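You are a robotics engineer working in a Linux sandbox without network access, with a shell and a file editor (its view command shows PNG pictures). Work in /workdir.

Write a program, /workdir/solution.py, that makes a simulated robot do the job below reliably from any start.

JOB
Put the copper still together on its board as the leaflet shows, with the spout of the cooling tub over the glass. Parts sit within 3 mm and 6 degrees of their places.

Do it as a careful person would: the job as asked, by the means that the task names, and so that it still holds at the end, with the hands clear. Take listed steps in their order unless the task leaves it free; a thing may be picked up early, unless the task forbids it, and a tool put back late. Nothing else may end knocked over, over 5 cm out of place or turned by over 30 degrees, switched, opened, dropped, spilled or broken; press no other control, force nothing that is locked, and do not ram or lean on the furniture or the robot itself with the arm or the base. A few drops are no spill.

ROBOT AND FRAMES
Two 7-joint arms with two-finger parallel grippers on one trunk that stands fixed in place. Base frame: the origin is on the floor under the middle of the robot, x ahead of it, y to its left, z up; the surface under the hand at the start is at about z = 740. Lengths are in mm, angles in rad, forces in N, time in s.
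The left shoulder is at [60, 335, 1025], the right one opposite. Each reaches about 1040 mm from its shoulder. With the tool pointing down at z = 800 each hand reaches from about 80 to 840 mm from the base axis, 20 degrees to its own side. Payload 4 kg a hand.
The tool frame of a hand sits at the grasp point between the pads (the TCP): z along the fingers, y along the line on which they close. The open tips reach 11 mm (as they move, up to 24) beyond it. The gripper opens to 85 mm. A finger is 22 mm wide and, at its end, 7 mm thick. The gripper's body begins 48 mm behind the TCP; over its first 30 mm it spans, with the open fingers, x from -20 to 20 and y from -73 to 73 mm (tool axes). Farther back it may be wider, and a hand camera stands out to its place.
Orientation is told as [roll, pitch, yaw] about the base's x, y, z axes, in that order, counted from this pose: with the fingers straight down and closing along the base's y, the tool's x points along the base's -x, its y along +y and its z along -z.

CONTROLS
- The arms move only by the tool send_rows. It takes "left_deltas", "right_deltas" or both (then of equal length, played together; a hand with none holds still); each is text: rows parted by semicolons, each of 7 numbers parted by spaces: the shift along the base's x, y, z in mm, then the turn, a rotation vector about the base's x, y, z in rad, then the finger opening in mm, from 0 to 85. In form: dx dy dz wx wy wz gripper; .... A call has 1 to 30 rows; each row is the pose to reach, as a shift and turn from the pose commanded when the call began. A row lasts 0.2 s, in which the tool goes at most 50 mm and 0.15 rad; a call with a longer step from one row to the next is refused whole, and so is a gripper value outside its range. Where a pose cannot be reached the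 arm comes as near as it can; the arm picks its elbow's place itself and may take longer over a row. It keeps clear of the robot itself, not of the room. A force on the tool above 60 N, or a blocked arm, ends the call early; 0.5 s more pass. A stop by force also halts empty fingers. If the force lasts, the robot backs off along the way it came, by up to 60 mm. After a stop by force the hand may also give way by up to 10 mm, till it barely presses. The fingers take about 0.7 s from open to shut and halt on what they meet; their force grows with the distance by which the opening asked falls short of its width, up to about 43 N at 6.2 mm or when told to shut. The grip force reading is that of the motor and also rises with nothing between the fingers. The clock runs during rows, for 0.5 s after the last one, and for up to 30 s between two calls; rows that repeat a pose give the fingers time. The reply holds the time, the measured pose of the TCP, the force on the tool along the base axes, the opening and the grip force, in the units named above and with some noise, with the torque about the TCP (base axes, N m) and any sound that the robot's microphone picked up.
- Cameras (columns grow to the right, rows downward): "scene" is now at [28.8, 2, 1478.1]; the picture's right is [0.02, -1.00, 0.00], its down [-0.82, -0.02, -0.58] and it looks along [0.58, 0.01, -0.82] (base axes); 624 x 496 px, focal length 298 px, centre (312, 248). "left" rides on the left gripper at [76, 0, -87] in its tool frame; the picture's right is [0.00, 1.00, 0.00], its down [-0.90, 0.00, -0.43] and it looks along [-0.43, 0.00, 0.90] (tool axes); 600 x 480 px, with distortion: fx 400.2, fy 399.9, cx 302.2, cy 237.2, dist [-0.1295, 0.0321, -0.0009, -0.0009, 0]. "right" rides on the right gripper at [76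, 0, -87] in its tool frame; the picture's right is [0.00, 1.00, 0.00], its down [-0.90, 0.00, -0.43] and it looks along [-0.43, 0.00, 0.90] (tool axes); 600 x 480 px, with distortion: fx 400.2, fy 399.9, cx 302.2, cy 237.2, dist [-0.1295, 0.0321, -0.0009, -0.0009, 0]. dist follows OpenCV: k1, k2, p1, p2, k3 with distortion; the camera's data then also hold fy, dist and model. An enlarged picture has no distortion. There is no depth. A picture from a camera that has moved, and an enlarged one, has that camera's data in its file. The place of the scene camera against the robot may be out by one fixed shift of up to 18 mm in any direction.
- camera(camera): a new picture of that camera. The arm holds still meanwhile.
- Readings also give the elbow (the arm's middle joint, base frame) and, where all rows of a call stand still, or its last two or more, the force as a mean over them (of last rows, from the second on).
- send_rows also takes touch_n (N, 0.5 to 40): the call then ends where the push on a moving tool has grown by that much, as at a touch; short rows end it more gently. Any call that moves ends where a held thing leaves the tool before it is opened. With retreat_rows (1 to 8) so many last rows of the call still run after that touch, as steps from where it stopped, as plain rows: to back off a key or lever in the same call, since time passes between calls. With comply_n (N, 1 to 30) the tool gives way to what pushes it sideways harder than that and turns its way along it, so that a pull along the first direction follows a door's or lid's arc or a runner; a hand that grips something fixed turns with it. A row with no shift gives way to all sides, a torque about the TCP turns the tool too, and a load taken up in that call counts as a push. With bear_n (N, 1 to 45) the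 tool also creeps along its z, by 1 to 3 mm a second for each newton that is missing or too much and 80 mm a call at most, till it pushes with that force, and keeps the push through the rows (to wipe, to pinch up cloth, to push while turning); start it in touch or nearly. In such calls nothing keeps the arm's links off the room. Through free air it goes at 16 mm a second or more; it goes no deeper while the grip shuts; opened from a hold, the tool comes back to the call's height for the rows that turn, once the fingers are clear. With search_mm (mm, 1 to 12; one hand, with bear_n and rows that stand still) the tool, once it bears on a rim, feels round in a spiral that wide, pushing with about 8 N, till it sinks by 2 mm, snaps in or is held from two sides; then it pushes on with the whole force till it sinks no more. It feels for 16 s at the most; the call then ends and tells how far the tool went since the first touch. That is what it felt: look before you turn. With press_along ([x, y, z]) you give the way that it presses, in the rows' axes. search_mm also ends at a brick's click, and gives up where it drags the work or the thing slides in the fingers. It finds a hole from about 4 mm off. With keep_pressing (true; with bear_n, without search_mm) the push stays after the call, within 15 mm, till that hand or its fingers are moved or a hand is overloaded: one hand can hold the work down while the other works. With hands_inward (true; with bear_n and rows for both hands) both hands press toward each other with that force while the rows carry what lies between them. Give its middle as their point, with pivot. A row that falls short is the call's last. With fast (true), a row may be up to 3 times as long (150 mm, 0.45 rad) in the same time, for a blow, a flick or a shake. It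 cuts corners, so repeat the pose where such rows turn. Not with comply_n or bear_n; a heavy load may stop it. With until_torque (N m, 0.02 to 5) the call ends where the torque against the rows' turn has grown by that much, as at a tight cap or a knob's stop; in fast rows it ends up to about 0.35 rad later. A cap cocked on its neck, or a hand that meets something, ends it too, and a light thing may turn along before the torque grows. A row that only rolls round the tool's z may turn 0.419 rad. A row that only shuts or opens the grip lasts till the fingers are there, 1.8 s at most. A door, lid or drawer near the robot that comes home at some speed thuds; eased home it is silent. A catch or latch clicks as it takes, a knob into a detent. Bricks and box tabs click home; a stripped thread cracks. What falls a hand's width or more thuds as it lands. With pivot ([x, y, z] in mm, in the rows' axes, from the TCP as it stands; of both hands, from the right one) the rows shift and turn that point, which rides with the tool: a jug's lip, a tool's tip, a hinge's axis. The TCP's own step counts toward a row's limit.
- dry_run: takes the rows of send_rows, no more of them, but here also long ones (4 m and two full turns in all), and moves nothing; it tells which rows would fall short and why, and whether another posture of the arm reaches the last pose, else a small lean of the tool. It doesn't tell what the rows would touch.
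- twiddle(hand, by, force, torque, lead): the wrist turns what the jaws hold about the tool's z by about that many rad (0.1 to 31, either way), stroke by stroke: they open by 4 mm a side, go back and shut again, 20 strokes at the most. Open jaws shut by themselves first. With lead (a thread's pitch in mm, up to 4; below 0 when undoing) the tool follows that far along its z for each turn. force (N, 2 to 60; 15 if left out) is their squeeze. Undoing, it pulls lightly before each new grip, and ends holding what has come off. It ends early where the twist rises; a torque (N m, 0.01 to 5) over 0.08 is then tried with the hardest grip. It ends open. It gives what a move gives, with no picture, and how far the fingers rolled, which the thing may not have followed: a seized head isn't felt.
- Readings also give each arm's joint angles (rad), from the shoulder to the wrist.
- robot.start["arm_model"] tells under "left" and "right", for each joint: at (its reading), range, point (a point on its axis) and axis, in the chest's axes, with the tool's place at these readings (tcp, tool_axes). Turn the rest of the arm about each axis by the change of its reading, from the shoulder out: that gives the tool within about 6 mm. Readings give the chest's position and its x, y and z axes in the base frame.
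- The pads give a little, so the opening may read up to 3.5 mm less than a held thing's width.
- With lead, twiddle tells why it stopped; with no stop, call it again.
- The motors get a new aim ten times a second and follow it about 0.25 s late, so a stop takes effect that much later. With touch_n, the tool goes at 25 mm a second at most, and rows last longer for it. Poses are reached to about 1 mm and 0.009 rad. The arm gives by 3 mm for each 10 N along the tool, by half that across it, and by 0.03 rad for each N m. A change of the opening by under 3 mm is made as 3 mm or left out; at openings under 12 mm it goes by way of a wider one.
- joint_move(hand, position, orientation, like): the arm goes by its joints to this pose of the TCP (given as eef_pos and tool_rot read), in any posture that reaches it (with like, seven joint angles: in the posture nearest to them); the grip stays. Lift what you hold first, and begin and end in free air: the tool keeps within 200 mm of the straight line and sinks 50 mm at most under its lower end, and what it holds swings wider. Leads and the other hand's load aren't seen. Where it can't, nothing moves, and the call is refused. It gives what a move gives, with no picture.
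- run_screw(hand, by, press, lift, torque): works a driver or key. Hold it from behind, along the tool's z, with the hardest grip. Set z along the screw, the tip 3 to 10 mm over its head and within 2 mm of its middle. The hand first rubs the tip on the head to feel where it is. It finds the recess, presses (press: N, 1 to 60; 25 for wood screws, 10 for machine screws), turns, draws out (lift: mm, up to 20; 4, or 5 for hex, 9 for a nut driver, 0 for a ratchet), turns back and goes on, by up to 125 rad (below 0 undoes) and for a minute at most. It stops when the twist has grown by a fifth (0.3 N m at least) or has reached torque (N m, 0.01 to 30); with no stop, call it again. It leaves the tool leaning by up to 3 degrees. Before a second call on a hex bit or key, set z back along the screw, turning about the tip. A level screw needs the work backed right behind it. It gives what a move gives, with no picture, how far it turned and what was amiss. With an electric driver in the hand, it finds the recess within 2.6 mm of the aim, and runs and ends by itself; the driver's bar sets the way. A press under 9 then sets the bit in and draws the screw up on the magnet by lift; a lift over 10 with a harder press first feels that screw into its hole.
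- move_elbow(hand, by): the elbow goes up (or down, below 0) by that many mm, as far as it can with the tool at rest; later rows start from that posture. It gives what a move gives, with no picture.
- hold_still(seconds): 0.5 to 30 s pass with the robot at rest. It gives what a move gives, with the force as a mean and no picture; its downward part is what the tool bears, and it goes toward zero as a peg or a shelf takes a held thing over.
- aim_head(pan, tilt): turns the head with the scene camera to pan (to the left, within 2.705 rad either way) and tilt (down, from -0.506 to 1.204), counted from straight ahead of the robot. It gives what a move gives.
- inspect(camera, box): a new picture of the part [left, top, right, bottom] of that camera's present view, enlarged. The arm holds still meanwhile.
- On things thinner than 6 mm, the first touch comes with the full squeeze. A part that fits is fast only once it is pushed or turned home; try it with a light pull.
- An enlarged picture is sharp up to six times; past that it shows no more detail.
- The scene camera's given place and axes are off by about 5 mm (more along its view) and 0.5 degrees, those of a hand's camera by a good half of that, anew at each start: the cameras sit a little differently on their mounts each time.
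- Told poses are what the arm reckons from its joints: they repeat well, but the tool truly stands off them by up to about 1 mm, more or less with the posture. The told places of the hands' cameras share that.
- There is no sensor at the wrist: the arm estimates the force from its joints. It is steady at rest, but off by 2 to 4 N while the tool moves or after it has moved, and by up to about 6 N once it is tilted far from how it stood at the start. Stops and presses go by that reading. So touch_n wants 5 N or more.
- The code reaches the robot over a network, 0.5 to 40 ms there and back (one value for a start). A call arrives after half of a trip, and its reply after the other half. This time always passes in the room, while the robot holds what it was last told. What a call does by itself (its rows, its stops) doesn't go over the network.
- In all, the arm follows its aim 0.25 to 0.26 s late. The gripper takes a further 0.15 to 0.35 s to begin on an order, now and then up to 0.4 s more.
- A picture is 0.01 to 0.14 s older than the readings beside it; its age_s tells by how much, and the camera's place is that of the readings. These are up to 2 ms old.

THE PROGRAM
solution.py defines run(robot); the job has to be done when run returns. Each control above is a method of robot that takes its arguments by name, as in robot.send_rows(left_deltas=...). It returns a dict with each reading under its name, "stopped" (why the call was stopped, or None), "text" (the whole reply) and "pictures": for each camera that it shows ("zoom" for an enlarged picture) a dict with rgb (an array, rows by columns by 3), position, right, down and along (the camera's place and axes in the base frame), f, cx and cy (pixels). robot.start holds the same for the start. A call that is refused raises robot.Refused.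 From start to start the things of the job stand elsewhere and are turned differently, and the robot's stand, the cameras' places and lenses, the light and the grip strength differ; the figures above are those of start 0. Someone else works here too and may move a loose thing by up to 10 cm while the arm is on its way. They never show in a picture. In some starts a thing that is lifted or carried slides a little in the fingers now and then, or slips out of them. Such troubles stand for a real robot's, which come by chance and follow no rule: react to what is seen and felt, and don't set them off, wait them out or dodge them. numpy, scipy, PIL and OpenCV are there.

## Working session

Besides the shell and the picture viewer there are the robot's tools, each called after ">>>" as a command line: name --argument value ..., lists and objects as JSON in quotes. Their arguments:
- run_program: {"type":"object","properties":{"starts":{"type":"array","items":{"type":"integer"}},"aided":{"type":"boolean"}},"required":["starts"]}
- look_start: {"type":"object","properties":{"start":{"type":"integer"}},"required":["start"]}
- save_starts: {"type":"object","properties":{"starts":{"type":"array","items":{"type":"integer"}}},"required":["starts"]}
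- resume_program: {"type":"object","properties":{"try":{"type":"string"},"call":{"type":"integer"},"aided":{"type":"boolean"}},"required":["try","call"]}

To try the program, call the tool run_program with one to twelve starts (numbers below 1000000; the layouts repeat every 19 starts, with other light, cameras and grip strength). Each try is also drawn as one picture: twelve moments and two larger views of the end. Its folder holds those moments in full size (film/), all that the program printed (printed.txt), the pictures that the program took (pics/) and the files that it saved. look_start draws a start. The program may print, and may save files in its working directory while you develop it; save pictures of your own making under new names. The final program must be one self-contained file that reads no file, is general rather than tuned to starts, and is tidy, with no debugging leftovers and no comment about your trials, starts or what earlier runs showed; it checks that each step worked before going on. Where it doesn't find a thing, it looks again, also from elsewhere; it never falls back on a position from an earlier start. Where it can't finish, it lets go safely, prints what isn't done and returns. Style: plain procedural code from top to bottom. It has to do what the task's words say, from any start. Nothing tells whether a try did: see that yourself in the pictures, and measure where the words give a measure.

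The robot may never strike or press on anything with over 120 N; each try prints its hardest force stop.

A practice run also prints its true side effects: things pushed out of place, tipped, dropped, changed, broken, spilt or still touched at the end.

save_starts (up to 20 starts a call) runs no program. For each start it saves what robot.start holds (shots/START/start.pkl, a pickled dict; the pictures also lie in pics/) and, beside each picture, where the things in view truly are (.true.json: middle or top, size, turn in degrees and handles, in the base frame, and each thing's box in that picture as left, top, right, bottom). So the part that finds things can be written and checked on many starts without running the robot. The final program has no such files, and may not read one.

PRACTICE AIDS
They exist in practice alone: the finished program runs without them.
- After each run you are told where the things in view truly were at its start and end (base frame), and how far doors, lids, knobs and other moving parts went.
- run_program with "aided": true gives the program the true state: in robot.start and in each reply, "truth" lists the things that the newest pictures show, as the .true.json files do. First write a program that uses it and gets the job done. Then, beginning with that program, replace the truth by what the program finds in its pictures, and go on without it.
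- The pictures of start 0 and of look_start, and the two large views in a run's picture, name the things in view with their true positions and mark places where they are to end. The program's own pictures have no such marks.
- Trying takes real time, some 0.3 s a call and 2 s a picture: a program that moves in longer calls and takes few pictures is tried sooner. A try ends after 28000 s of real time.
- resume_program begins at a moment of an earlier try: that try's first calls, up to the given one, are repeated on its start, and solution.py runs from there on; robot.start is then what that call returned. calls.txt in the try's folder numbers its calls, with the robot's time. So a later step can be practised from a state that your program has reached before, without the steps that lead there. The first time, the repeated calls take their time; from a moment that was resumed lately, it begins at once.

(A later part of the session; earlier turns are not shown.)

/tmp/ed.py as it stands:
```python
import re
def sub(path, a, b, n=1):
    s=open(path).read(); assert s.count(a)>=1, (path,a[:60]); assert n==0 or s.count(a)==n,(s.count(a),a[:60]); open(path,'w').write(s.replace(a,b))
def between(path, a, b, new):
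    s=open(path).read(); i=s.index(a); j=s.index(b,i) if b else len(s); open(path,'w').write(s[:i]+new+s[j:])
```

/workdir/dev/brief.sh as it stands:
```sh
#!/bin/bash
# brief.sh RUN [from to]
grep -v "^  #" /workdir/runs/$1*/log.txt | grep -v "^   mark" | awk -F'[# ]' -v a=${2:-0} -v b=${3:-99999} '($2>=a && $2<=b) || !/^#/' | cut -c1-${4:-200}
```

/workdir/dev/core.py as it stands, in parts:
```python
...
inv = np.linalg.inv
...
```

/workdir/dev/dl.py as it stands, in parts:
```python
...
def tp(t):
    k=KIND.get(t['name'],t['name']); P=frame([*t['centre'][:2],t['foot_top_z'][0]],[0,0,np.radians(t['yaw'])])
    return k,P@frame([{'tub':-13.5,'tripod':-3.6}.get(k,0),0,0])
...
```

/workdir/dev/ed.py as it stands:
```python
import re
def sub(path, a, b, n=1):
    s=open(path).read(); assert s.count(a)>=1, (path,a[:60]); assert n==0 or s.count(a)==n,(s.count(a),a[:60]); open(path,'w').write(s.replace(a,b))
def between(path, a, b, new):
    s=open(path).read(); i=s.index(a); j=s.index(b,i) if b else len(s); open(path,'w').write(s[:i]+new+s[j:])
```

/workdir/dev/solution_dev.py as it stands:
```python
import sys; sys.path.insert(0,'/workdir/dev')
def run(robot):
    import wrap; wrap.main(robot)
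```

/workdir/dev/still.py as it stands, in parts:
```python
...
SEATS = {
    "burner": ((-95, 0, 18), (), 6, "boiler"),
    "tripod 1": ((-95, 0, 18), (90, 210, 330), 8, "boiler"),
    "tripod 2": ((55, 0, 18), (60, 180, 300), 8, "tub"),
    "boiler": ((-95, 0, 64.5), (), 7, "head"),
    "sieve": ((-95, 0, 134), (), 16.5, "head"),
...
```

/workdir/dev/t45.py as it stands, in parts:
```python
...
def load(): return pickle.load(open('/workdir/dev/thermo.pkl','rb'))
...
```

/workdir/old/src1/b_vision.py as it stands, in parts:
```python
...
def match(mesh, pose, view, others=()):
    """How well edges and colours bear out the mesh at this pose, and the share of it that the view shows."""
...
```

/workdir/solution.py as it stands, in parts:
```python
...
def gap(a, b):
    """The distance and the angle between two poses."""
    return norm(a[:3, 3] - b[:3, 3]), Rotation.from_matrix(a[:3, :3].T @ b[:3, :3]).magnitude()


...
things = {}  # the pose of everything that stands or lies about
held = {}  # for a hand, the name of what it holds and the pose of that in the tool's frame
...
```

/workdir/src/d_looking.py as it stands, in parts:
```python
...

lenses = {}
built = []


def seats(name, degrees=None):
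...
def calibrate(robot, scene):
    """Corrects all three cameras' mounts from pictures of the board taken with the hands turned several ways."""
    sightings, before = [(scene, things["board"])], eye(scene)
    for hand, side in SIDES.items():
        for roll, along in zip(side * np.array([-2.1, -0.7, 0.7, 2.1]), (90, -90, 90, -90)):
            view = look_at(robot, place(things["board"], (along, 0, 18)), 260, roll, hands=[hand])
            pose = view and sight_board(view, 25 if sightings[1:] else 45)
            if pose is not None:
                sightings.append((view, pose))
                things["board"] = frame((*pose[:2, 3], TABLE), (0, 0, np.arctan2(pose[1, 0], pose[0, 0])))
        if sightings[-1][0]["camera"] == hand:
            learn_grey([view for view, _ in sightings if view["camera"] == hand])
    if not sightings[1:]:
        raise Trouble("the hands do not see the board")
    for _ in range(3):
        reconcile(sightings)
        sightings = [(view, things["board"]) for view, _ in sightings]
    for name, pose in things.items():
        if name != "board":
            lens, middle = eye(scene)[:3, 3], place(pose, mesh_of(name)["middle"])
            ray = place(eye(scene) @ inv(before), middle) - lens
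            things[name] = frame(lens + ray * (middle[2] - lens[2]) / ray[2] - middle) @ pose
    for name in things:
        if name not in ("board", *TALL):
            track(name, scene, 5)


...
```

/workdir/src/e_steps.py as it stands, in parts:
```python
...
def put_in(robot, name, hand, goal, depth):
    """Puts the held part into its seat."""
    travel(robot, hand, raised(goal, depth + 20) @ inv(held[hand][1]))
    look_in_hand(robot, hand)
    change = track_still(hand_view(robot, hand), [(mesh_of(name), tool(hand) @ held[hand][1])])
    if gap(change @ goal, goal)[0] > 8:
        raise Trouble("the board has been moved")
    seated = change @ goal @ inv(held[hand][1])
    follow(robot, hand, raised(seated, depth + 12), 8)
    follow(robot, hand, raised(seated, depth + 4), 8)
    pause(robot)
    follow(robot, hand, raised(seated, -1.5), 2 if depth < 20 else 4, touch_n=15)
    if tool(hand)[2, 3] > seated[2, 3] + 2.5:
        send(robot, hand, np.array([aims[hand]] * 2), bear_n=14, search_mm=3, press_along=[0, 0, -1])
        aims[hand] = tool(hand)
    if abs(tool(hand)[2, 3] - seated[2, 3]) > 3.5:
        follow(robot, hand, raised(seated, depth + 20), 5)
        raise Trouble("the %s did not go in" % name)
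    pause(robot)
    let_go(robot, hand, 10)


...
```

```bash
cd /workdir; export OMP_NUM_THREADS=1; cat > dev/t50.py <<'E'
import sys,pickle,glob,re,ast; sys.path.insert(0,'/workdir/dev')
from dl import *
F=pickle.load(open('/workdir/dev/finals.pkl','rb')); rows=[]
for run,T in F.items():
    if run<sys.argv[1] or run>sys.argv[2]: continue
    B=tp(T['board'])[1]; anchor=None; hand=None
    for l in open('/workdir/runs/%s/log.txt'%run):
        if l.startswith('mounts'):
            p,e=ast.literal_eval(l.split('board')[1].strip()); anchor=np.array(p[:2]); yaw0=np.radians(e[2]); yaw=yaw0
        m=re.match(r'#\d+ PLAN (.*) \d+ (left|right)',l)
        if m: hand=m.group(2)
        m=re.match(r'#\d+ inhand (.*) [\d.]+ change \(.*?\) (\(.*\))',l)
        if m:
            try: ih=np.array(ast.literal_eval(m.group(2))[0][:2],float)
            except Exception: ih=None
        m=re.match(r'#\d+ still [\d.]+ change (\(.*?\)) (\(.*\))',l)
        if m:
            yaw+=np.radians(ast.literal_eval(m.group(1))[1][2]); be=np.array(ast.literal_eval(m.group(2))[0][:2])
        m=re.match(r'#\d+ PUT (.*)',l)
        if m and ih is not None and norm(ih)<5:
            n=m.group(1); x=SEATS[n][0][0]; side=np.array([-np.sin(yaw0),np.cos(yaw0)])
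            rows.append((run,n,hand,anchor-B[:2,3],be+x*(yaw-yaw0)*side,ih))
print(len(rows))
for n in [None]+list(SEATS):
    R=[r for r in rows if n in(None,r[1])]; a,t,i=(np.array([r[k] for r in R]) for k in(3,4,5))
    print('%-12s'%n,len(R),'anchor %.2f tracked %.2f inhand %.2f | placing rms for w=0,.25,.5,.75,1 tracked:'%tuple(np.sqrt((x**2).sum(1).mean()) for x in(a,t,i)),np.array([np.sqrt(((w*t+(1-w)*a-i)**2).sum(1).mean()) for w in(0,.25,.5,.75,1)]))
if len(sys.argv)>3:
    for r in rows: print(*r,'->',r[4]-r[5],r[3]-r[5])
E
python dev/t50.py 026 028; python dev/t50.py 021 026
```

```text
104
None         104 anchor 0.88 tracked 1.44 inhand 1.29 | placing rms for w=0,.25,.5,.75,1 tracked: [1.16 1.05 1.01 1.05 1.15]
burner       9 anchor 0.87 tracked 1.40 inhand 1.21 | placing rms for w=0,.25,.5,.75,1 tracked: [1.01 0.87 0.79 0.8  0.9 ]
tripod 1     9 anchor 0.87 tracked 1.09 inhand 1.31 | placing rms for w=0,.25,.5,.75,1 tracked: [1.07 0.93 0.82 0.74 0.71]
tripod 2     9 anchor 0.87 tracked 1.59 inhand 1.31 | placing rms for w=0,.25,.5,.75,1 tracked: [1.03 0.85 0.73 0.7  0.78]
boiler       9 anchor 0.87 tracked 1.32 inhand 1.03 | placing rms for w=0,.25,.5,.75,1 tracked: [0.93 0.88 0.91 1.01 1.15]
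sieve        9 anchor 0.87 tracked 1.41 inhand 1.15 | placing rms for w=0,.25,.5,.75,1 tracked: [1.08 1.05 1.09 1.2  1.35]
head         9 anchor 0.87 tracked 1.32 inhand 1.35 | placing rms for w=0,.25,.5,.75,1 tracked: [1.39 1.35 1.36 1.4  1.49]
glass        9 anchor 0.87 tracked 1.35 inhand 1.42 | placing rms for w=0,.25,.5,.75,1 tracked: [1.39 1.19 1.07 1.05 1.13]
tub          10 anchor 0.85 tracked 1.23 inhand 1.26 | placing rms for w=0,.25,.5,.75,1 tracked: [1.19 1.04 0.92 0.84 0.83]
coil         9 anchor 0.87 tracked 1.00 inhand 0.90 | placing rms for w=0,.25,.5,.75,1 tracked: [0.89 0.8  0.75 0.74 0.77]
neck         9 anchor 0.87 tracked 1.31 inhand 1.45 | placing rms for w=0,.25,.5,.75,1 tracked: [1.22 1.17 1.16 1.19 1.27]
thermometer  13 anchor 0.92 tracked 2.11 inhand 1.57 | placing rms for w=0,.25,.5,.75,1 tracked: [1.33 1.22 1.24 1.38 1.6 ]
188
None         188 anchor 0.77 tracked 1.27 inhand 1.29 | placing rms for w=0,.25,.5,.75,1 tracked: [1.44 1.3  1.22 1.21 1.27]
burner       20 anchor 0.84 tracked 0.86 inhand 1.02 | placing rms for w=0,.25,.5,.75,1 tracked: [1.34 1.14 0.98 0.85 0.78]
tripod 1     20 anchor 0.87 tracked 1.17 inhand 1.11 | placing rms for w=0,.25,.5,.75,1 tracked: [1.13 1.01 0.95 0.94 1.  ]
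tripod 2     20 anchor 1.02 tracked 1.03 inhand 1.29 | placing rms for w=0,.25,.5,.75,1 tracked: [1.86 1.6  1.36 1.17 1.06]
boiler       19 anchor 0.86 tracked 0.97 inhand 1.05 | placing rms for w=0,.25,.5,.75,1 tracked: [1.28 1.13 1.   0.93 0.9 ]
sieve        18 anchor 0.65 tracked 1.08 inhand 0.83 | placing rms for w=0,.25,.5,.75,1 tracked: [0.97 0.86 0.8  0.81 0.88]
head         18 anchor 0.65 tracked 1.12 inhand 1.34 | placing rms for w=0,.25,.5,.75,1 tracked: [1.31 1.26 1.25 1.28 1.35]
glass        17 anchor 0.66 tracked 1.26 inhand 1.14 | placing rms for w=0,.25,.5,.75,1 tracked: [0.99 0.85 0.77 0.77 0.86]
tub          17 anchor 0.66 tracked 1.06 inhand 1.23 | placing rms for w=0,.25,.5,.75,1 tracked: [1.05 0.93 0.85 0.8  0.8 ]
coil         17 anchor 0.66 tracked 1.16 inhand 1.20 | placing rms for w=0,.25,.5,.75,1 tracked: [1.07 1.01 1.01 1.05 1.13]
neck         15 anchor 0.71 tracked 2.49 inhand 2.16 | placing rms for w=0,.25,.5,.75,1 tracked: [2.42 2.28 2.29 2.45 2.72]
thermometer  7 anchor 0.63 tracked 1.61 inhand 2.02 | placing rms for w=0,.25,.5,.75,1 tracked: [2.37 2.16 2.02 1.97 2.02]
```

```bash
cd /workdir; export OMP_NUM_THREADS=1; python - <<'E'
import sys; sys.path.insert(0,'dev')
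from ed import *
sub('src/d_looking.py','''lenses = {}
built = []
''','''lenses = {}
datum = {}  # the board's pose as all three cameras have agreed on it
built = []
''')
sub('src/d_looking.py','''        sightings = [(view, things["board"]) for view, _ in sightings]
''','''        sightings = [(view, things["board"]) for view, _ in sightings]
    datum["board"] = things["board"]
''')
sub('src/e_steps.py','''    seated = change @ goal @ inv(held[hand][1])
''','''    goal, by_datum = change @ goal, datum["board"] @ inv(things["board"]) @ change @ goal
    if gap(goal, by_datum)[0] < 4:
        goal = between(goal, by_datum, 0.5)  # so that the play of the joints does not add up to one side
    seated = goal @ inv(held[hand][1])
''')
E
dev/mk.sh; python dev/lint.py; cp dev/solution_dev.py solution.py; ls dev/mode.py
```

```text
unused top ['run']
1762 lines; longest 120
ls: cannot access 'dev/mode.py': No such file or directory
```

>>> run_program --starts '[96,88,101,102,103,104,105,106]' --aided true

```text
start 96: the program ran to its end; ended at 715 s after 536 calls; force stops 0; side effects: none; picture: runs/030_start96/film.png
truly, at the start (base frame, mm): still board middle [709.0, 58.0, 753.0], turned 92.0 degrees; spirit burner middle [502.0, 404.0, 758.0], turned 123.0 degrees; iron tripod middle [443.0, 261.0, 767.0], turned 173.0 degrees; iron tripod middle [466.0, -272.0, 767.0], turned 21.0 degrees; copper boiler middle [646.0, 509.0, 783.0], turned -99.0 degrees; brass sieve middle [572.0, 35.0, 759.0], turned -4.0 degrees; onion head middle [559.0, 214.0, 777.0], turned -10.0 degrees; tasting glass middle [765.0, -262.0, 762.0], turned -154.0 degrees; cooling tub middle [649.0, -427.0, 781.0], turned -41.0 degrees; copper coil middle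 [558.0, -101.0, 792.0], turned 86.0 degrees; swan neck middle [433.0, 57.0, 799.0], turned -84.0 degrees; dial thermometer middle [367.0, -40.0, 754.0], turned -87.0 degrees; pipe rest middle [433.0, 57.0, 768.0], turned -84.0 degrees; thermometer rest middle [430.0, -110.0, 749.0], turned -90.0 degrees
truly, at the end (base frame, mm): still board middle [709.0, 58.0, 753.0], turned 92.0 degrees; spirit burner middle [712.0, -37.0, 776.0], turned 34.0 degrees; iron tripod middle [707.0, 110.0, 785.0], turned -88.0 degrees; iron tripod middle [713.0, -40.0, 785.0], turned -58.0 degrees; copper boiler middle [713.0, -37.0, 847.0], turned -127.0 degrees; brass sieve middle [713.0, -36.0, 892.0], turned -48.0 degrees; onion head middle [713.0, -36.0, 917.0], turned -30.0 degrees; tasting glass middle [705.0, 192.0, 780.0], turned 167.0 degrees; cooling tub middle [707.0, 127.0, 845.0], turned 92.0 degrees; copper coil middle [707.0, 114.0, 868.0], turned 96.0 degrees; swan neck middle [710.0, 38.0, 957.0], turned 92.0 degrees; dial thermometer middle [711.0, -11.0, 1009.0], turned 92.0 degrees
VERDICT ok burn 0.3/0 trip 1.2/0 trip 0.7/0 boil 0.8/0 siev 1.5/0 head 1.3/0 gla

start 88: the program ran to its end; ended at 596 s after 482 calls; force stops 0; side effects: none; picture: runs/030_start88/film.png
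truly, at the start (base frame, mm): still board middle [511.0, 73.0, 753.0], turned -94.0 degrees; spirit burner middle [630.0, 300.0, 758.0], turned 81.0 degrees; iron tripod middle [388.0, 336.0, 767.0], turned 72.0 degrees; iron tripod middle [493.0, -207.0, 767.0], turned 5.0 degrees; copper boiler middle [517.0, 503.0, 783.0], turned 25.0 degrees; brass sieve middle [665.0, 201.0, 759.0], turned -146.0 degrees; onion head middle [662.0, 55.0, 777.0], turned 9.0 degrees; tasting glass middle [477.0, -375.0, 762.0], turned 81.0 degrees; cooling tub middle [609.0, -383.0, 781.0], turned 83.0 degrees; copper coil middle [639.0, -204.0, 792.0], turned -6.0 degrees; swan neck middle [348.0, 36.0, 799.0], turned -89.0 degrees; dial thermometer middle [658.0, -50.0, 754.0], turned 26.0 degrees; pipe rest middle [348.0, 36.0, 768.0], turned -89.0 degrees; thermometer rest middle [380.0, -110.0, 749.0], turned -90.0 degrees; leaflet middle [865.0, 278.0, 873.0], turned -86.0 degrees
truly, at the end (base frame, mm): still board middle [511.0, 73.0, 753.0], turned -94.0 degrees; spirit burner middle [516.0, 168.0, 776.0], turned 63.0 degrees; iron tripod middle [521.0, 168.0, 785.0], turned -3.0 degrees; iron tripod middle [507.0, 23.0, 785.0], turned 87.0 degrees; copper boiler middle [517.0, 168.0, 847.0], turned -8.0 degrees; brass sieve middle [516.0, 168.0, 892.0], turned -149.0 degrees; onion head middle [516.0, 169.0, 917.0], turned 21.0 degrees; tasting glass middle [503.0, -59.0, 780.0], turned 123.0 degrees; cooling tub middle [507.0, 6.0, 845.0], turned -92.0 degrees; copper coil middle [507.0, 19.0, 868.0], turned -93.0 degrees; swan neck middle [511.0, 94.0, 957.0], turned -94.0 degrees; dial thermometer middle [516.0, 143.0, 1009.0], turned -94.0 degrees
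VERDICT ok burn 1.6/0 trip 0.5/1 trip 1.3/1 boil 0.8/0 siev 1.9/0 head 2.1/0 gla

start 101: the program ran to its end; ended at 596 s after 497 calls; force stops 0; side effects: none; picture: runs/030_start101/film.png
truly, at the start (base frame, mm): still board middle [415.0, -51.0, 753.0], turned -90.0 degrees; spirit burner middle [496.0, 435.0, 758.0], turned -151.0 degrees; iron tripod middle [324.0, 286.0, 767.0], turned -125.0 degrees; iron tripod middle [283.0, -396.0, 767.0], turned 143.0 degrees; copper boiler middle [496.0, 231.0, 783.0], turned 167.0 degrees; brass sieve middle [264.0, 121.0, 759.0], turned 70.0 degrees; onion head middle [553.0, 42.0, 777.0], turned -90.0 degrees; tasting glass middle [316.0, -533.0, 762.0], turned 83.0 degrees; cooling tub middle [451.0, -402.0, 781.0], turned -103.0 degrees; copper coil middle [604.0, -129.0, 792.0], turned 90.0 degrees; swan neck middle [270.0, -27.0, 799.0], turned -95.0 degrees; dial thermometer middle [299.0, -289.0, 754.0], turned -170.0 degrees; pipe rest middle [270.0, -27.0, 768.0], turned -95.0 degrees; cider bottle middle [830.0, -470.0, 890.0], turned -133.0 degrees; cider bottle middle [800.0, -580.0, 890.0], turned -129.0 degrees; thermometer rest middle [280.0, -210.0, 749.0], turned -90.0 degrees
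truly, at the end (base frame, mm): still board middle [415.0, -51.0, 753.0], turned -90.0 degrees; iron tripod middle [412.0, 41.0, 785.0], turned -120.0 degrees; iron tripod middle [411.0, -107.0, 785.0], turned -150.0 degrees; copper boiler middle [414.0, 44.0, 847.0], turned 136.0 degrees; brass sieve middle [415.0, 44.0, 892.0], turned 85.0 degrees; onion head middle [415.0, 44.0, 917.0], turned -90.0 degrees; tasting glass middle [415.0, -184.0, 780.0], turned 159.0 degrees; cooling tub middle [415.0, -119.0, 845.0], turned -90.0 degrees; copper coil middle [415.0, -106.0, 868.0], turned -94.0 degrees; swan neck middle [415.0, -31.0, 957.0], turned -90.0 degrees; dial thermometer middle [415.0, 18.0, 1009.0], turned -90.0 degrees
VERDICT ok burn 1.0/0 trip 1.2/0 trip 1.2/0 boil 1.1/0 siev 1.0/0 head 0.5/0 gla

start 102: the program ran to its end; ended at 658 s after 529 calls; force stops 0; side effects: none; picture: runs/030_start102/film.png
truly, at the start (base frame, mm): still board middle [449.0, -120.0, 753.0], turned 89.0 degrees; spirit burner middle [400.0, 361.0, 758.0], turned 158.0 degrees; iron tripod middle [372.0, 240.0, 767.0], turned -95.0 degrees; iron tripod middle [407.0, -395.0, 767.0], turned 86.0 degrees; copper boiler middle [549.0, 235.0, 783.0], turned 75.0 degrees; brass sieve middle [454.0, 119.0, 759.0], turned -2.0 degrees; onion head middle [602.0, 1.0, 777.0], turned 83.0 degrees; tasting glass middle [443.0, -529.0, 762.0], turned 136.0 degrees; cooling tub middle [715.0, -420.0, 781.0], turned 137.0 degrees; copper coil middle [610.0, -125.0, 792.0], turned 109.0 degrees; swan neck middle [309.0, -20.0, 799.0], turned -98.0 degrees; dial thermometer middle [316.0, -363.0, 754.0], turned 34.0 degrees; pipe rest middle [309.0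, -20.0, 768.0], turned -98.0 degrees; thermometer rest middle [330.0, -260.0, 749.0], turned -90.0 degrees; leaflet middle [750.0, 276.0, 873.0], turned -94.0 degrees
truly, at the end (base frame, mm): still board middle [451.0, -117.0, 753.0], turned 90.0 degrees; iron tripod middle [451.0, -66.0, 785.0], turned -90.0 degrees; iron tripod middle [448.0, -212.0, 785.0], turned 180.0 degrees; copper boiler middle [451.0, -213.0, 847.0], turned 28.0 degrees; brass sieve middle [451.0, -213.0, 892.0], turned -62.0 degrees; onion head middle [450.0, -213.0, 917.0], turned 52.0 degrees; tasting glass middle [451.0, 15.0, 780.0], turned -149.0 degrees; cooling tub middle [450.0, -50.0, 845.0], turned 89.0 degrees; copper coil middle [449.0, -63.0, 868.0], turned 89.0 degrees; swan neck middle [449.0, -139.0, 957.0], turned 90.0 degrees; dial thermometer middle [449.0, -189.0, 1009.0], turned 90.0 degrees
VERDICT BAD ['neck', 'thermometer'] burn 0.0/0 trip 0.6/0 trip 0.4/0 boil 1.1/0

start 103: the program ran to its end; ended at 631 s after 504 calls; force stops 0; side effects: none; picture: runs/030_start103/film.png
truly, at the start (base frame, mm): still board middle [453.0, 2.0, 753.0], turned -92.0 degrees; spirit burner middle [437.0, 250.0, 758.0], turned 83.0 degrees; iron tripod middle [311.0, 324.0, 767.0], turned -171.0 degrees; iron tripod middle [351.0, -278.0, 767.0], turned 104.0 degrees; copper boiler middle [473.0, 463.0, 783.0], turned 109.0 degrees; brass sieve middle [592.0, 50.0, 759.0], turned -165.0 degrees; onion head middle [613.0, -128.0, 777.0], turned -74.0 degrees; tasting glass middle [416.0, -408.0, 762.0], turned -7.0 degrees; cooling tub middle [607.0, -400.0, 781.0], turned -156.0 degrees; copper coil middle [576.0, -255.0, 792.0],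 turned 103.0 degrees; swan neck middle [339.0, 38.0, 799.0], turned -90.0 degrees; dial thermometer middle [430.0, -503.0, 754.0], turned 47.0 degrees; pipe rest middle [339.0, 38.0, 768.0], turned -90.0 degrees; thermometer rest middle [330.0, -160.0, 749.0], turned -90.0 degrees
truly, at the end (base frame, mm): still board middle [453.0, 3.0, 753.0], turned -92.0 degrees; spirit burner middle [456.0, 97.0, 776.0], turned 65.0 degrees; iron tripod middle [456.0, 101.0, 785.0], turned 118.0 degrees; iron tripod middle [451.0, -49.0, 785.0], turned 88.0 degrees; copper boiler middle [458.0, 98.0, 847.0], turned 62.0 degrees; brass sieve middle [458.0, 98.0, 892.0], turned -168.0 degrees; onion head middle [458.0, 97.0, 917.0], turned -62.0 degrees; tasting glass middle [448.0, -129.0, 780.0], turned -24.0 degrees; cooling tub middle [450.0, -66.0, 845.0], turned -93.0 degrees; copper coil middle [451.0, -53.0, 868.0], turned -95.0 degrees; swan neck middle [455.0, 22.0, 958.0], turned -93.0 degrees; dial thermometer middle [457.0, 71.0, 1009.0], turned -91.0 degrees
VERDICT ok burn 1.0/0 trip 1.4/0 trip 0.7/0 boil 1.8/0 siev 2.0/0 head 2.0/0 gla

start 104: the program ran to its end; ended at 685 s after 560 calls; force stops 0; side effects: none; picture: runs/030_start104/film.png
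truly, at the start (base frame, mm): still board middle [415.0, -14.0, 753.0], turned -90.0 degrees; spirit burner middle [340.0, 442.0, 758.0], turned -91.0 degrees; iron tripod middle [369.0, 235.0, 767.0], turned 10.0 degrees; iron tripod middle [347.0, -472.0, 767.0], turned 77.0 degrees; copper boiler middle [535.0, 361.0, 783.0], turned -160.0 degrees; brass sieve middle [358.0, 351.0, 759.0], turned 64.0 degrees; onion head middle [579.0, 185.0, 777.0], turned -100.0 degrees; tasting glass middle [300.0, -286.0, 762.0], turned 123.0 degrees; cooling tub middle [516.0, -535.0, 781.0], turned -75.0 degrees; copper coil middle [562.0, -168.0, 792.0], turned -100.0 degrees; swan neck middle [273.0, -49.0, 799.0], turned -93.0 degrees; dial thermometer middle [536.0, -266.0, 754.0], turned -85.0 degrees; cider bottle middle [830.0, -470.0, 890.0], turned -133.0 degrees; cider bottle middle [800.0, -580.0, 890.0], turned -129.0 degrees; pipe rest middle [273.0, -49.0, 768.0], turned -93.0 degrees; leaflet middle [766.0, 244.0, 873.0], turned -91.0 degrees
truly, at the end (base frame, mm): still board middle [415.0, -14.0, 753.0], turned -90.0 degrees; iron tripod middle [419.0, 81.0, 785.0], turned -1.0 degrees; iron tripod middle [414.0, -66.0, 785.0], turned 90.0 degrees; copper boiler middle [415.0, 81.0, 847.0], turned 155.0 degrees; brass sieve middle [415.0, 81.0, 892.0], turned 19.0 degrees; onion head middle [415.0, 81.0, 917.0], turned -119.0 degrees; tasting glass middle [415.0, -147.0, 780.0], turned 138.0 degrees; cooling tub middle [414.0, -83.0, 845.0], turned -91.0 degrees; copper coil middle [414.0, -69.0, 868.0], turned -89.0 degrees; swan neck middle [414.0, 5.0, 957.0], turned -90.0 degrees; dial thermometer middle [415.0, 54.0, 1009.0], turned -90.0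 degrees
VERDICT ok burn 0.0/0 trip 0.4/1 trip 1.2/0 boil 0.5/0 siev 1.0/0 head 0.5/0 gla

start 105: the program ran to its end; ended at 585 s after 474 calls; force stops 0; side effects: none; picture: runs/030_start105/film.png
truly, at the start (base frame, mm): still board middle [448.0, 133.0, 753.0], turned -88.0 degrees; spirit burner middle [418.0, 588.0, 758.0], turned -101.0 degrees; iron tripod middle [350.0, 384.0, 767.0], turned -156.0 degrees; iron tripod middle [412.0, -185.0, 767.0], turned 152.0 degrees; copper boiler middle [551.0, 566.0, 783.0], turned -141.0 degrees; brass sieve middle [375.0, 506.0, 759.0], turned -124.0 degrees; onion head middle [595.0, 308.0, 777.0], turned 112.0 degrees; tasting glass middle [513.0, -344.0, 762.0], turned -61.0 degrees; cooling tub middle [571.0, -162.0, 781.0], turned 96.0 degrees; copper coil middle [630.0, 52.0, 792.0], turned -175.0 degrees; swan neck middle [307.0, 127.0, 799.0], turned -97.0 degrees; dial thermometer middle [291.0, -239.0, 754.0], turned -105.0 degrees; leaflet middle [799.0, 421.0, 873.0], turned -87.0 degrees; thermometer rest middle [330.0, -60.0, 749.0], turned -90.0 degrees; pipe rest middle [307.0, 127.0, 768.0], turned -97.0 degrees; cider bottle middle [880.0, -320.0, 890.0], turned -133.0 degrees
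truly, at the end (base frame, mm): still board middle [448.0, 133.0, 753.0], turned -88.0 degrees; spirit burner middle [445.0, 228.0, 776.0], turned -145.0 degrees; iron tripod middle [443.0, 231.0, 785.0], turned 122.0 degrees; iron tripod middle [448.0, 75.0, 785.0], turned -148.0 degrees; copper boiler middle [445.0, 227.0, 847.0], turned 176.0 degrees; brass sieve middle [446.0, 227.0, 892.0], turned -167.0 degrees; onion head middle [445.0, 226.0, 917.0], turned 100.0 degrees; tasting glass middle [453.0, -1.0, 780.0], turned -28.0 degrees; cooling tub middle [452.0, 63.0, 845.0], turned -88.0 degrees; copper coil middle [451.0, 76.0, 868.0], turned -87.0 degrees; swan neck middle [448.0, 151.0, 957.0], turned -88.0 degrees; dial thermometer middle [447.0, 200.0, 1009.0], turned -88.0 degrees
VERDICT ok burn 0.3/0 trip 0.2/0 trip 1.6/0 boil 1.1/0 siev 1.9/0 head 2.0/0 gla

start 106: the program ran to its end; ended at 647 s after 553 calls; force stops 0; side effects: none; picture: runs/030_start106/film.png
truly, at the start (base frame, mm): still board middle [412.0, -16.0, 753.0], turned -89.0 degrees; spirit burner middle [342.0, 413.0, 758.0], turned 75.0 degrees; iron tripod middle [274.0, 238.0, 767.0], turned 83.0 degrees; iron tripod middle [419.0, -345.0, 767.0], turned -88.0 degrees; copper boiler middle [450.0, 400.0, 783.0], turned 180.0 degrees; brass sieve middle [272.0, 98.0, 759.0], turned 152.0 degrees; onion head middle [548.0, 81.0, 777.0], turned -113.0 degrees; tasting glass middle [398.0, -571.0, 762.0], turned -15.0 degrees; cooling tub middle [611.0, -366.0, 781.0], turned -16.0 degrees; copper coil middle [599.0, -88.0, 792.0], turned -52.0 degrees; swan neck middle [287.0, -55.0, 799.0], turned -85.0 degrees; dial thermometer middle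 [504.0, -290.0, 754.0], turned 167.0 degrees; leaflet middle [753.0, 263.0, 873.0], turned -91.0 degrees; thermometer rest middle [280.0, -210.0, 749.0], turned -90.0 degrees; pipe rest middle [287.0, -55.0, 768.0], turned -85.0 degrees; cider bottle middle [830.0, -470.0, 890.0], turned -133.0 degrees
truly, at the end (base frame, mm): still board middle [412.0, -16.0, 753.0], turned -89.0 degrees; iron tripod middle [408.0, 82.0, 785.0], turned 121.0 degrees; iron tripod middle [417.0, -73.0, 785.0], turned -28.0 degrees; copper boiler middle [409.0, 79.0, 847.0], turned 136.0 degrees; onion head middle [410.0, 78.0, 917.0], turned -124.0 degrees; tasting glass middle [415.0, -149.0, 780.0], turned 46.0 degrees; cooling tub middle [413.0, -85.0, 845.0], turned -89.0 degrees; copper coil middle [413.0, -72.0, 868.0], turned -89.0 degrees; swan neck middle [412.0, 3.0, 957.0], turned -89.0 degrees; dial thermometer middle [410.0, 52.0, 1009.0], turned -89.0 degrees
VERDICT ok burn 0.3/0 trip 0.5/0 trip 0.9/1 boil 1.4/0 siev 1.4/0 head 1.2/0 gla
```

```bash
cd /workdir; for s in 96 88 101 102 103 104 105 106; do echo $s $(grep VERDICT runs/030_start$s/log.txt | cut -c1-200); grep PRINT runs/030_start$s/log.txt | grep -v "put together"; done; dev/brief.sh 030_start102 0 9999 190 | grep -E "mounts|still|PUT|PRINT|PLAN"  | cut -c1-130; for s in 96 101; do echo; dev/brief.sh 030_start$s 0 9999 200 | grep -E "coil" ; done
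```

```text
96 VERDICT ok burn 0.3/0 trip 1.2/0 trip 0.7/0 boil 0.8/0 siev 1.5/0 head 1.3/0 glas 1.3/0 tub 0.8/0 coil 1.3/4 neck 1.4/0 ther 0.9/0 rss 348 t 714
88 VERDICT ok burn 1.6/0 trip 0.5/1 trip 1.3/1 boil 0.8/0 siev 1.9/0 head 2.1/0 glas 1.4/0 tub 1.5/2 coil 1.1/1 neck 2.2/0 ther 1.4/0 rss 350 t 596
101 VERDICT ok burn 1.0/0 trip 1.2/0 trip 1.2/0 boil 1.1/0 siev 1.0/0 head 0.5/0 glas 0.0/0 tub 0.7/0 coil 0.7/4 neck 1.4/0 ther 0.8/0 rss 362 t 596
#251 PRINT Trying again: the head is not where it was
102 VERDICT BAD ['neck', 'thermometer'] burn 0.0/0 trip 0.6/0 trip 0.4/0 boil 1.1/0 siev 1.4/0 head 1.5/0 glas 1.0/0 tub 2.0/1 coil 2.3/1 neck 3.2/0 ther 3.7/0 rss 343 t 657
#65 PRINT Trying again: the burner is not where it was
103 VERDICT ok burn 1.0/0 trip 1.4/0 trip 0.7/0 boil 1.8/0 siev 2.0/0 head 2.0/0 glas 1.0/0 tub 1.6/1 coil 2.0/3 neck 2.2/1 ther 2.0/1 rss 360 t 630
#102 PRINT Trying again: the tripod 1 is not where it was
104 VERDICT ok burn 0.0/0 trip 0.4/1 trip 1.2/0 boil 0.5/0 siev 1.0/0 head 0.5/0 glas 0.0/0 tub 1.0/1 coil 1.2/1 neck 2.0/0 ther 1.3/0 rss 357 t 684
#253 PRINT Trying again: the head slipped out of the fingers
105 VERDICT ok burn 0.3/0 trip 0.2/0 trip 1.6/0 boil 1.1/0 siev 1.9/0 head 2.0/0 glas 1.1/0 tub 2.3/0 coil 2.4/1 neck 2.5/0 ther 2.5/0 rss 342 t 585
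106 VERDICT ok burn 0.3/0 trip 0.5/0 trip 0.9/1 boil 1.4/0 siev 1.4/0 head 1.2/0 glas 0.7/0 tub 0.7/0 coil 1.2/0 neck 1.8/0 ther 1.5/0 rss 358 t 646
#75 PRINT Trying again: the burner slipped out of the fingers
#297 PRINT Trying again: the head slipped out of the fingers
mounts {'scene': ([3.9, 12.0, 0.3], [0.9, -0.2, -0.7]), 'left': ([1.4, 3.2, 4.4], [-0.0, 0.5, -0.2]), 'right': ([-3.7, -2.2, 6.0],
#61 PLAN burner 0 left 45.5 depth 6 tipz 12.1 lean [0.17, 0.17] span/bend/roll/twist [[388.0, 656.0], [0.6, 1.1], [0.5, 1.8], [-0.
#65 PRINT Trying again: the burner is not where it was
#77 PLAN burner 0 left 45.5 depth 6 tipz 12.0 lean [0.0, 0.0] span/bend/roll/twist [[424.0, 677.0], [0.5, 1.2], [1.3, 1.2], [-0.0,
#92 PLAN burner 0 left 45.5 depth 6 tipz 12.0 lean [0.01, 0.01] span/bend/roll/twist [[425.0, 676.0], [0.6, 1.2], [1.3, 1.2], [-0.
#100 still 0.61 change ([1.0, 0.6, 0.0], [-0.0, 0.0, 0.1]) ([-0.8, 1.1, 0.0], 1.0)
#109 PUT burner
#111 PLAN burner 0 left 45.5 depth 6 tipz 12.1 lean [0.17, 0.17] span/bend/roll/twist [[657.0, 655.0], [1.1, 1.1], [-1.3, -1.3], [
#126 PLAN burner 0 left 45.5 depth 6 tipz 12.0 lean [0.18, 0.18] span/bend/roll/twist [[661.0, 654.0], [1.1, 1.1], [-1.3, -1.3], [
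#133 still 0.67 change ([3.0, -2.5, -0.0], [0.0, 0.0, 0.5]) ([-0.2, 1.1, 0.0], 0.0)
#141 PUT burner
#150 PLAN tripod 1 0 right 8.1 depth 8 tipz 30.0 lean [0.0, 0.0] span/bend/roll/twist [[403.0, 426.0], [0.5, 0.6], [-1.2, -0.2], [
#165 PLAN tripod 1 0 right 8.1 depth 8 tipz 30.0 lean [0.0, 0.0] span/bend/roll/twist [[408.0, 425.0], [0.6, 0.6], [-1.2, -0.2], [
#171 still 0.66 change ([-1.0, -1.6, -0.0], [-0.0, 0.0, -0.2]) ([1.4, 0.1, 0.0], -0.0)
#179 PUT tripod 1
#187 PLAN tripod 2 0 left 8.1 depth 8 tipz 30.3 lean [0.17, 0.17] span/bend/roll/twist [[359.0, 622.0], [0.6, 1.2], [-0.3, 0.1], [
#202 PLAN tripod 2 0 left 8.1 depth 8 tipz 29.6 lean [0.18, 0.18] span/bend/roll/twist [[364.0, 622.0], [0.7, 1.2], [-0.3, 0.0], [
#208 still 0.66 change ([0.9, 1.5, 0.0], [0.0, 0.0, 0.3]) ([-0.1, 1.0, -0.0], 0.0)
#216 PUT tripod 2
#222 PLAN boiler 0 left 58 depth 7 tipz 70.6 lean [0.17, 0.17] span/bend/roll/twist [[465.0, 651.0], [0.6, 1.1], [-0.8, -0.7], [-0
#237 PLAN boiler 0 left 58 depth 7 tipz 69.9 lean [0.17, 0.18] span/bend/roll/twist [[469.0, 649.0], [0.6, 1.1], [-0.8, -0.7], [-0
#243 still 0.64 change ([-0.6, 0.7, -0.0], [0.0, 0.0, -0.1]) ([-0.8, 0.5, -0.0], 0.0)
#251 PUT boiler
#257 PLAN sieve 0 left 13 depth 16.5 tipz 22.1 lean [0.17, 0.17] span/bend/roll/twist [[441.0, 660.0], [0.6, 1.2], [1.7, 0.8], [0.
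#272 PLAN sieve 0 left 13 depth 16.5 tipz 21.8 lean [0.18, 0.17] span/bend/roll/twist [[442.0, 660.0], [0.6, 1.2], [1.7, 0.8], [0.
#278 still 0.61 change ([0.1, 0.2, 0.0], [-0.0, 0.0, -0.1]) ([-1.0, 0.6, -0.0], -0.0)
#286 PUT sieve
#292 PLAN head 0 left 24 depth 10 tipz 61.1 lean [0.17, 0.17] span/bend/roll/twist [[589.0, 662.0], [0.8, 1.3], [0.0, -0.1], [0.0,
#307 PLAN head 0 left 24 depth 10 tipz 61.6 lean [0.17, 0.17] span/bend/roll/twist [[593.0, 664.0], [0.9, 1.3], [0.0, -0.1], [0.0,
#314 still 0.62 change ([-0.3, -0.3, -0.0], [-0.0, 0.0, 0.1]) ([-0.7, 0.3, -0.0], 0.0)
#322 PUT head
#331 PLAN glass 0 right 39 depth 5 tipz 21.0 lean [0.0, 0.0] span/bend/roll/twist [[436.0, 532.0], [0.6, 0.8], [1.0, 1.1], [-0.0, 
#346 PLAN glass 0 right 39 depth 5 tipz 21.2 lean [0.0, 0.0] span/bend/roll/twist [[439.0, 531.0], [0.6, 0.8], [1.0, 1.1], [0.0, -
#354 still 0.55 change ([-1.0, -0.5, -0.0], [-0.0, -0.0, -0.3]) ([-0.2, -0.7, -0.0], -0.0)
#362 PUT glass
#372 PLAN tub 0 right 5.2 depth 7 tipz 53.0 lean [0.05, 0.05] span/bend/roll/twist [[655.0, 558.0], [1.2, 1.1], [0.3, -1.2], [-0.1
#387 PLAN tub 0 right 5.2 depth 7 tipz 52.7 lean [0.05, 0.06] span/bend/roll/twist [[659.0, 560.0], [1.2, 1.1], [0.3, -1.2], [-0.0
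#393 still 0.58 change ([0.2, -0.9, 0.0], [-0.0, -0.0, 0.2]) ([0.6, -0.5, 0.0], 0.0)
#401 PUT tub
#416 PLAN coil 0 right 24 depth 69.4 tipz 78.0 lean [0.0, 0.0] span/bend/roll/twist [[603.0, 519.0], [1.1, 1.0], [-0.6, -1.1], [-0
#431 PLAN coil 0 right 24 depth 69.4 tipz 77.3 lean [0.0, 0.0] span/bend/roll/twist [[608.0, 518.0], [1.1, 1.0], [-0.5, -1.1], [-0
#437 still 0.58 change ([0.2, 0.1, 0.0], [-0.0, 0.0, 0.1]) ([0.5, -0.3, -0.0], 0.0)
#445 PUT coil
#451 PLAN neck 0 right 11.5 depth 12.3 tipz 53.8 lean [0.17, 0.17] span/bend/roll/twist [[462.0, 495.0], [0.9, 1.1], [0.4, -1.8], 
#466 PLAN neck 0 right 11.5 depth 12.3 tipz 53.8 lean [0.18, 0.18] span/bend/roll/twist [[468.0, 494.0], [0.9, 1.1], [0.4, -1.8], 
#473 still 0.57 change ([-1.4, 0.2, -0.0], [0.0, -0.0, -0.1]) ([0.3, -1.7, -0.0], 0.0)
#481 PUT neck
#487 PLAN thermometer 0 right 30 depth 13 tipz 18.1 lean [0.17, 0.17] span/bend/roll/twist [[321.0, 568.0], [0.5, 1.5], [-0.0, 0.4
#502 PLAN thermometer 0 right 30 depth 13 tipz 18.2 lean [0.17, 0.17] span/bend/roll/twist [[326.0, 567.0], [0.6, 1.5], [-0.1, 0.4
#508 still 0.54 change ([1.3, 0.2, 0.0], [-0.0, 0.0, 0.1]) ([0.1, -0.4, -0.0], 0.0)
#516 PUT thermometer
#529 PRINT The still is put together.

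#18 seek coil scene True 0.61 ([553.4, -115.3, 740.0], [-0.0, -0.0, -88.3])
#55 track coil scene True 0.64 ([553.3, -99.9, 740.0], [0.0, -0.0, -87.6]) ([-4.7, 1.1, 0.0], -174.0)
#405 examine coil True 3 views [0.48, 0.48, 0.49, 0.51, 0.5, 0.57, 0.5, 0.48, 0.5] ([557.7, -100.2, 740.0], [0.0, -0.0, 86.2]) ([-0.3, 0.8, -0.0], 0.0) off 
#405 PLAN coil 0 left 24 depth 69.4 tipz 78.3 lean [0.17, 0.17] span/bend/roll/twist [[623.0, 659.0], [1.0, 1.2], [0.5, 0.1], [0.1, 0.0]]  0.9s
#412 track coil left True 0.63 ([557.7, -101.1, 740.0], [0.0, -0.0, 85.9]) ([-0.3, -0.1, -0.0], -0.0)
#416 track coil left True 0.64 ([557.5, -101.3, 740.0], [0.0, -0.0, 85.4]) ([-0.5, -0.3, -0.0], -1.0)
#423 inhand coil 0.66 change ([0.5, -0.1, -0.2], [0.1, -0.1, 0.2]) ([-0.9, -0.3, 0.6], -2.0)
#423 PLAN coil 0 left 24 depth 69.4 tipz 78.6 lean [0.17, 0.18] span/bend/roll/twist [[628.0, 658.0], [1.0, 1.2], [0.4, 0.1], [0.1, 0.0]]  0.1s
#427 inhand coil 0.54 change ([-0.1, -0.1, -0.1], [-0.0, -0.1, 0.4]) ([-0.7, -0.1, 0.6], -2.0)
#437 PUT coil
#439 examine coil True 1 views [0.42, 0.42] ([705.8, 114.3, 816.7], [-0.0, 0.0, 92.7]) ([-0.2, 0.3, 0.7], -0.0) off ([0.5, -0.5, 0.0], [-0.0, -0.0, 0.8])
VERDICT ok burn 0.3/0 trip 1.2/0 trip 0.7/0 boil 0.8/0 siev 1.5/0 head 1.3/0 glas 1.3/0 tub 0.8/0 coil 1.3/4 neck 1.4/0 ther 0.9/0 rss 348 t 714

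#18 seek coil scene True 0.60 ([618.2, -141.9, 740.0], [0.0, 0.0, 1.1])
#54 track coil scene True 0.62 ([606.0, -129.8, 740.0], [0.0, -0.0, 1.1]) ([2.0, -0.8, -0.0], -89.0)
#380 examine coil True 3 views [0.5, 0.5, 0.56, 0.49, 0.49, 0.57, 0.48, 0.48, 0.47] ([603.9, -129.1, 740.0], [0.0, 0.0, 91.7]) ([-0.1, -0.1, -0.0], 2.0) off 
#380 PLAN coil 0 right 24 depth 69.4 tipz 78.0 lean [0.0, 0.0] span/bend/roll/twist [[595.0, 469.0], [1.0, 0.9], [-1.4, 1.5], [-0.0, -0.0]]  0.7s
#384 track coil right True 0.66 ([604.1, -129.5, 740.0], [-0.0, 0.0, 91.8]) ([0.1, -0.5, -0.0], 2.0)
#388 track coil right True 0.63 ([604.2, -129.4, 740.0], [-0.0, 0.0, 91.0]) ([0.2, -0.4, -0.0], 1.0)
#395 inhand coil 0.64 change ([0.4, -0.4, -0.4], [-0.1, -0.0, 0.1]) ([0.1, -0.2, 0.1], 1.0)
#395 PLAN coil 0 right 24 depth 69.4 tipz 77.9 lean [0.0, 0.0] span/bend/roll/twist [[599.0, 470.0], [1.1, 1.0], [-1.4, 1.5], [-0.0, 0.0]]  0.1s
#400 inhand coil 0.61 change ([-0.1, 0.6, 2.9], [0.4, -0.0, 0.1]) ([0.1, 0.0, -0.1], 4.0)
#410 PUT coil
#412 examine coil True 1 views [0.46, 0.46] ([414.4, -105.4, 816.7], [0.0, -0.0, -90.7]) ([-0.6, 0.6, 0.7], 3.0) off ([0.5, 0.2, -0.0], [0.0, 0.0, -0.5])
VERDICT ok burn 1.0/0 trip 1.2/0 trip 1.2/0 boil 1.1/0 siev 1.0/0 head 0.5/0 glas 0.0/0 tub 0.7/0 coil 0.7/4 neck 1.4/0 ther 0.8/0 rss 362 t 596
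```

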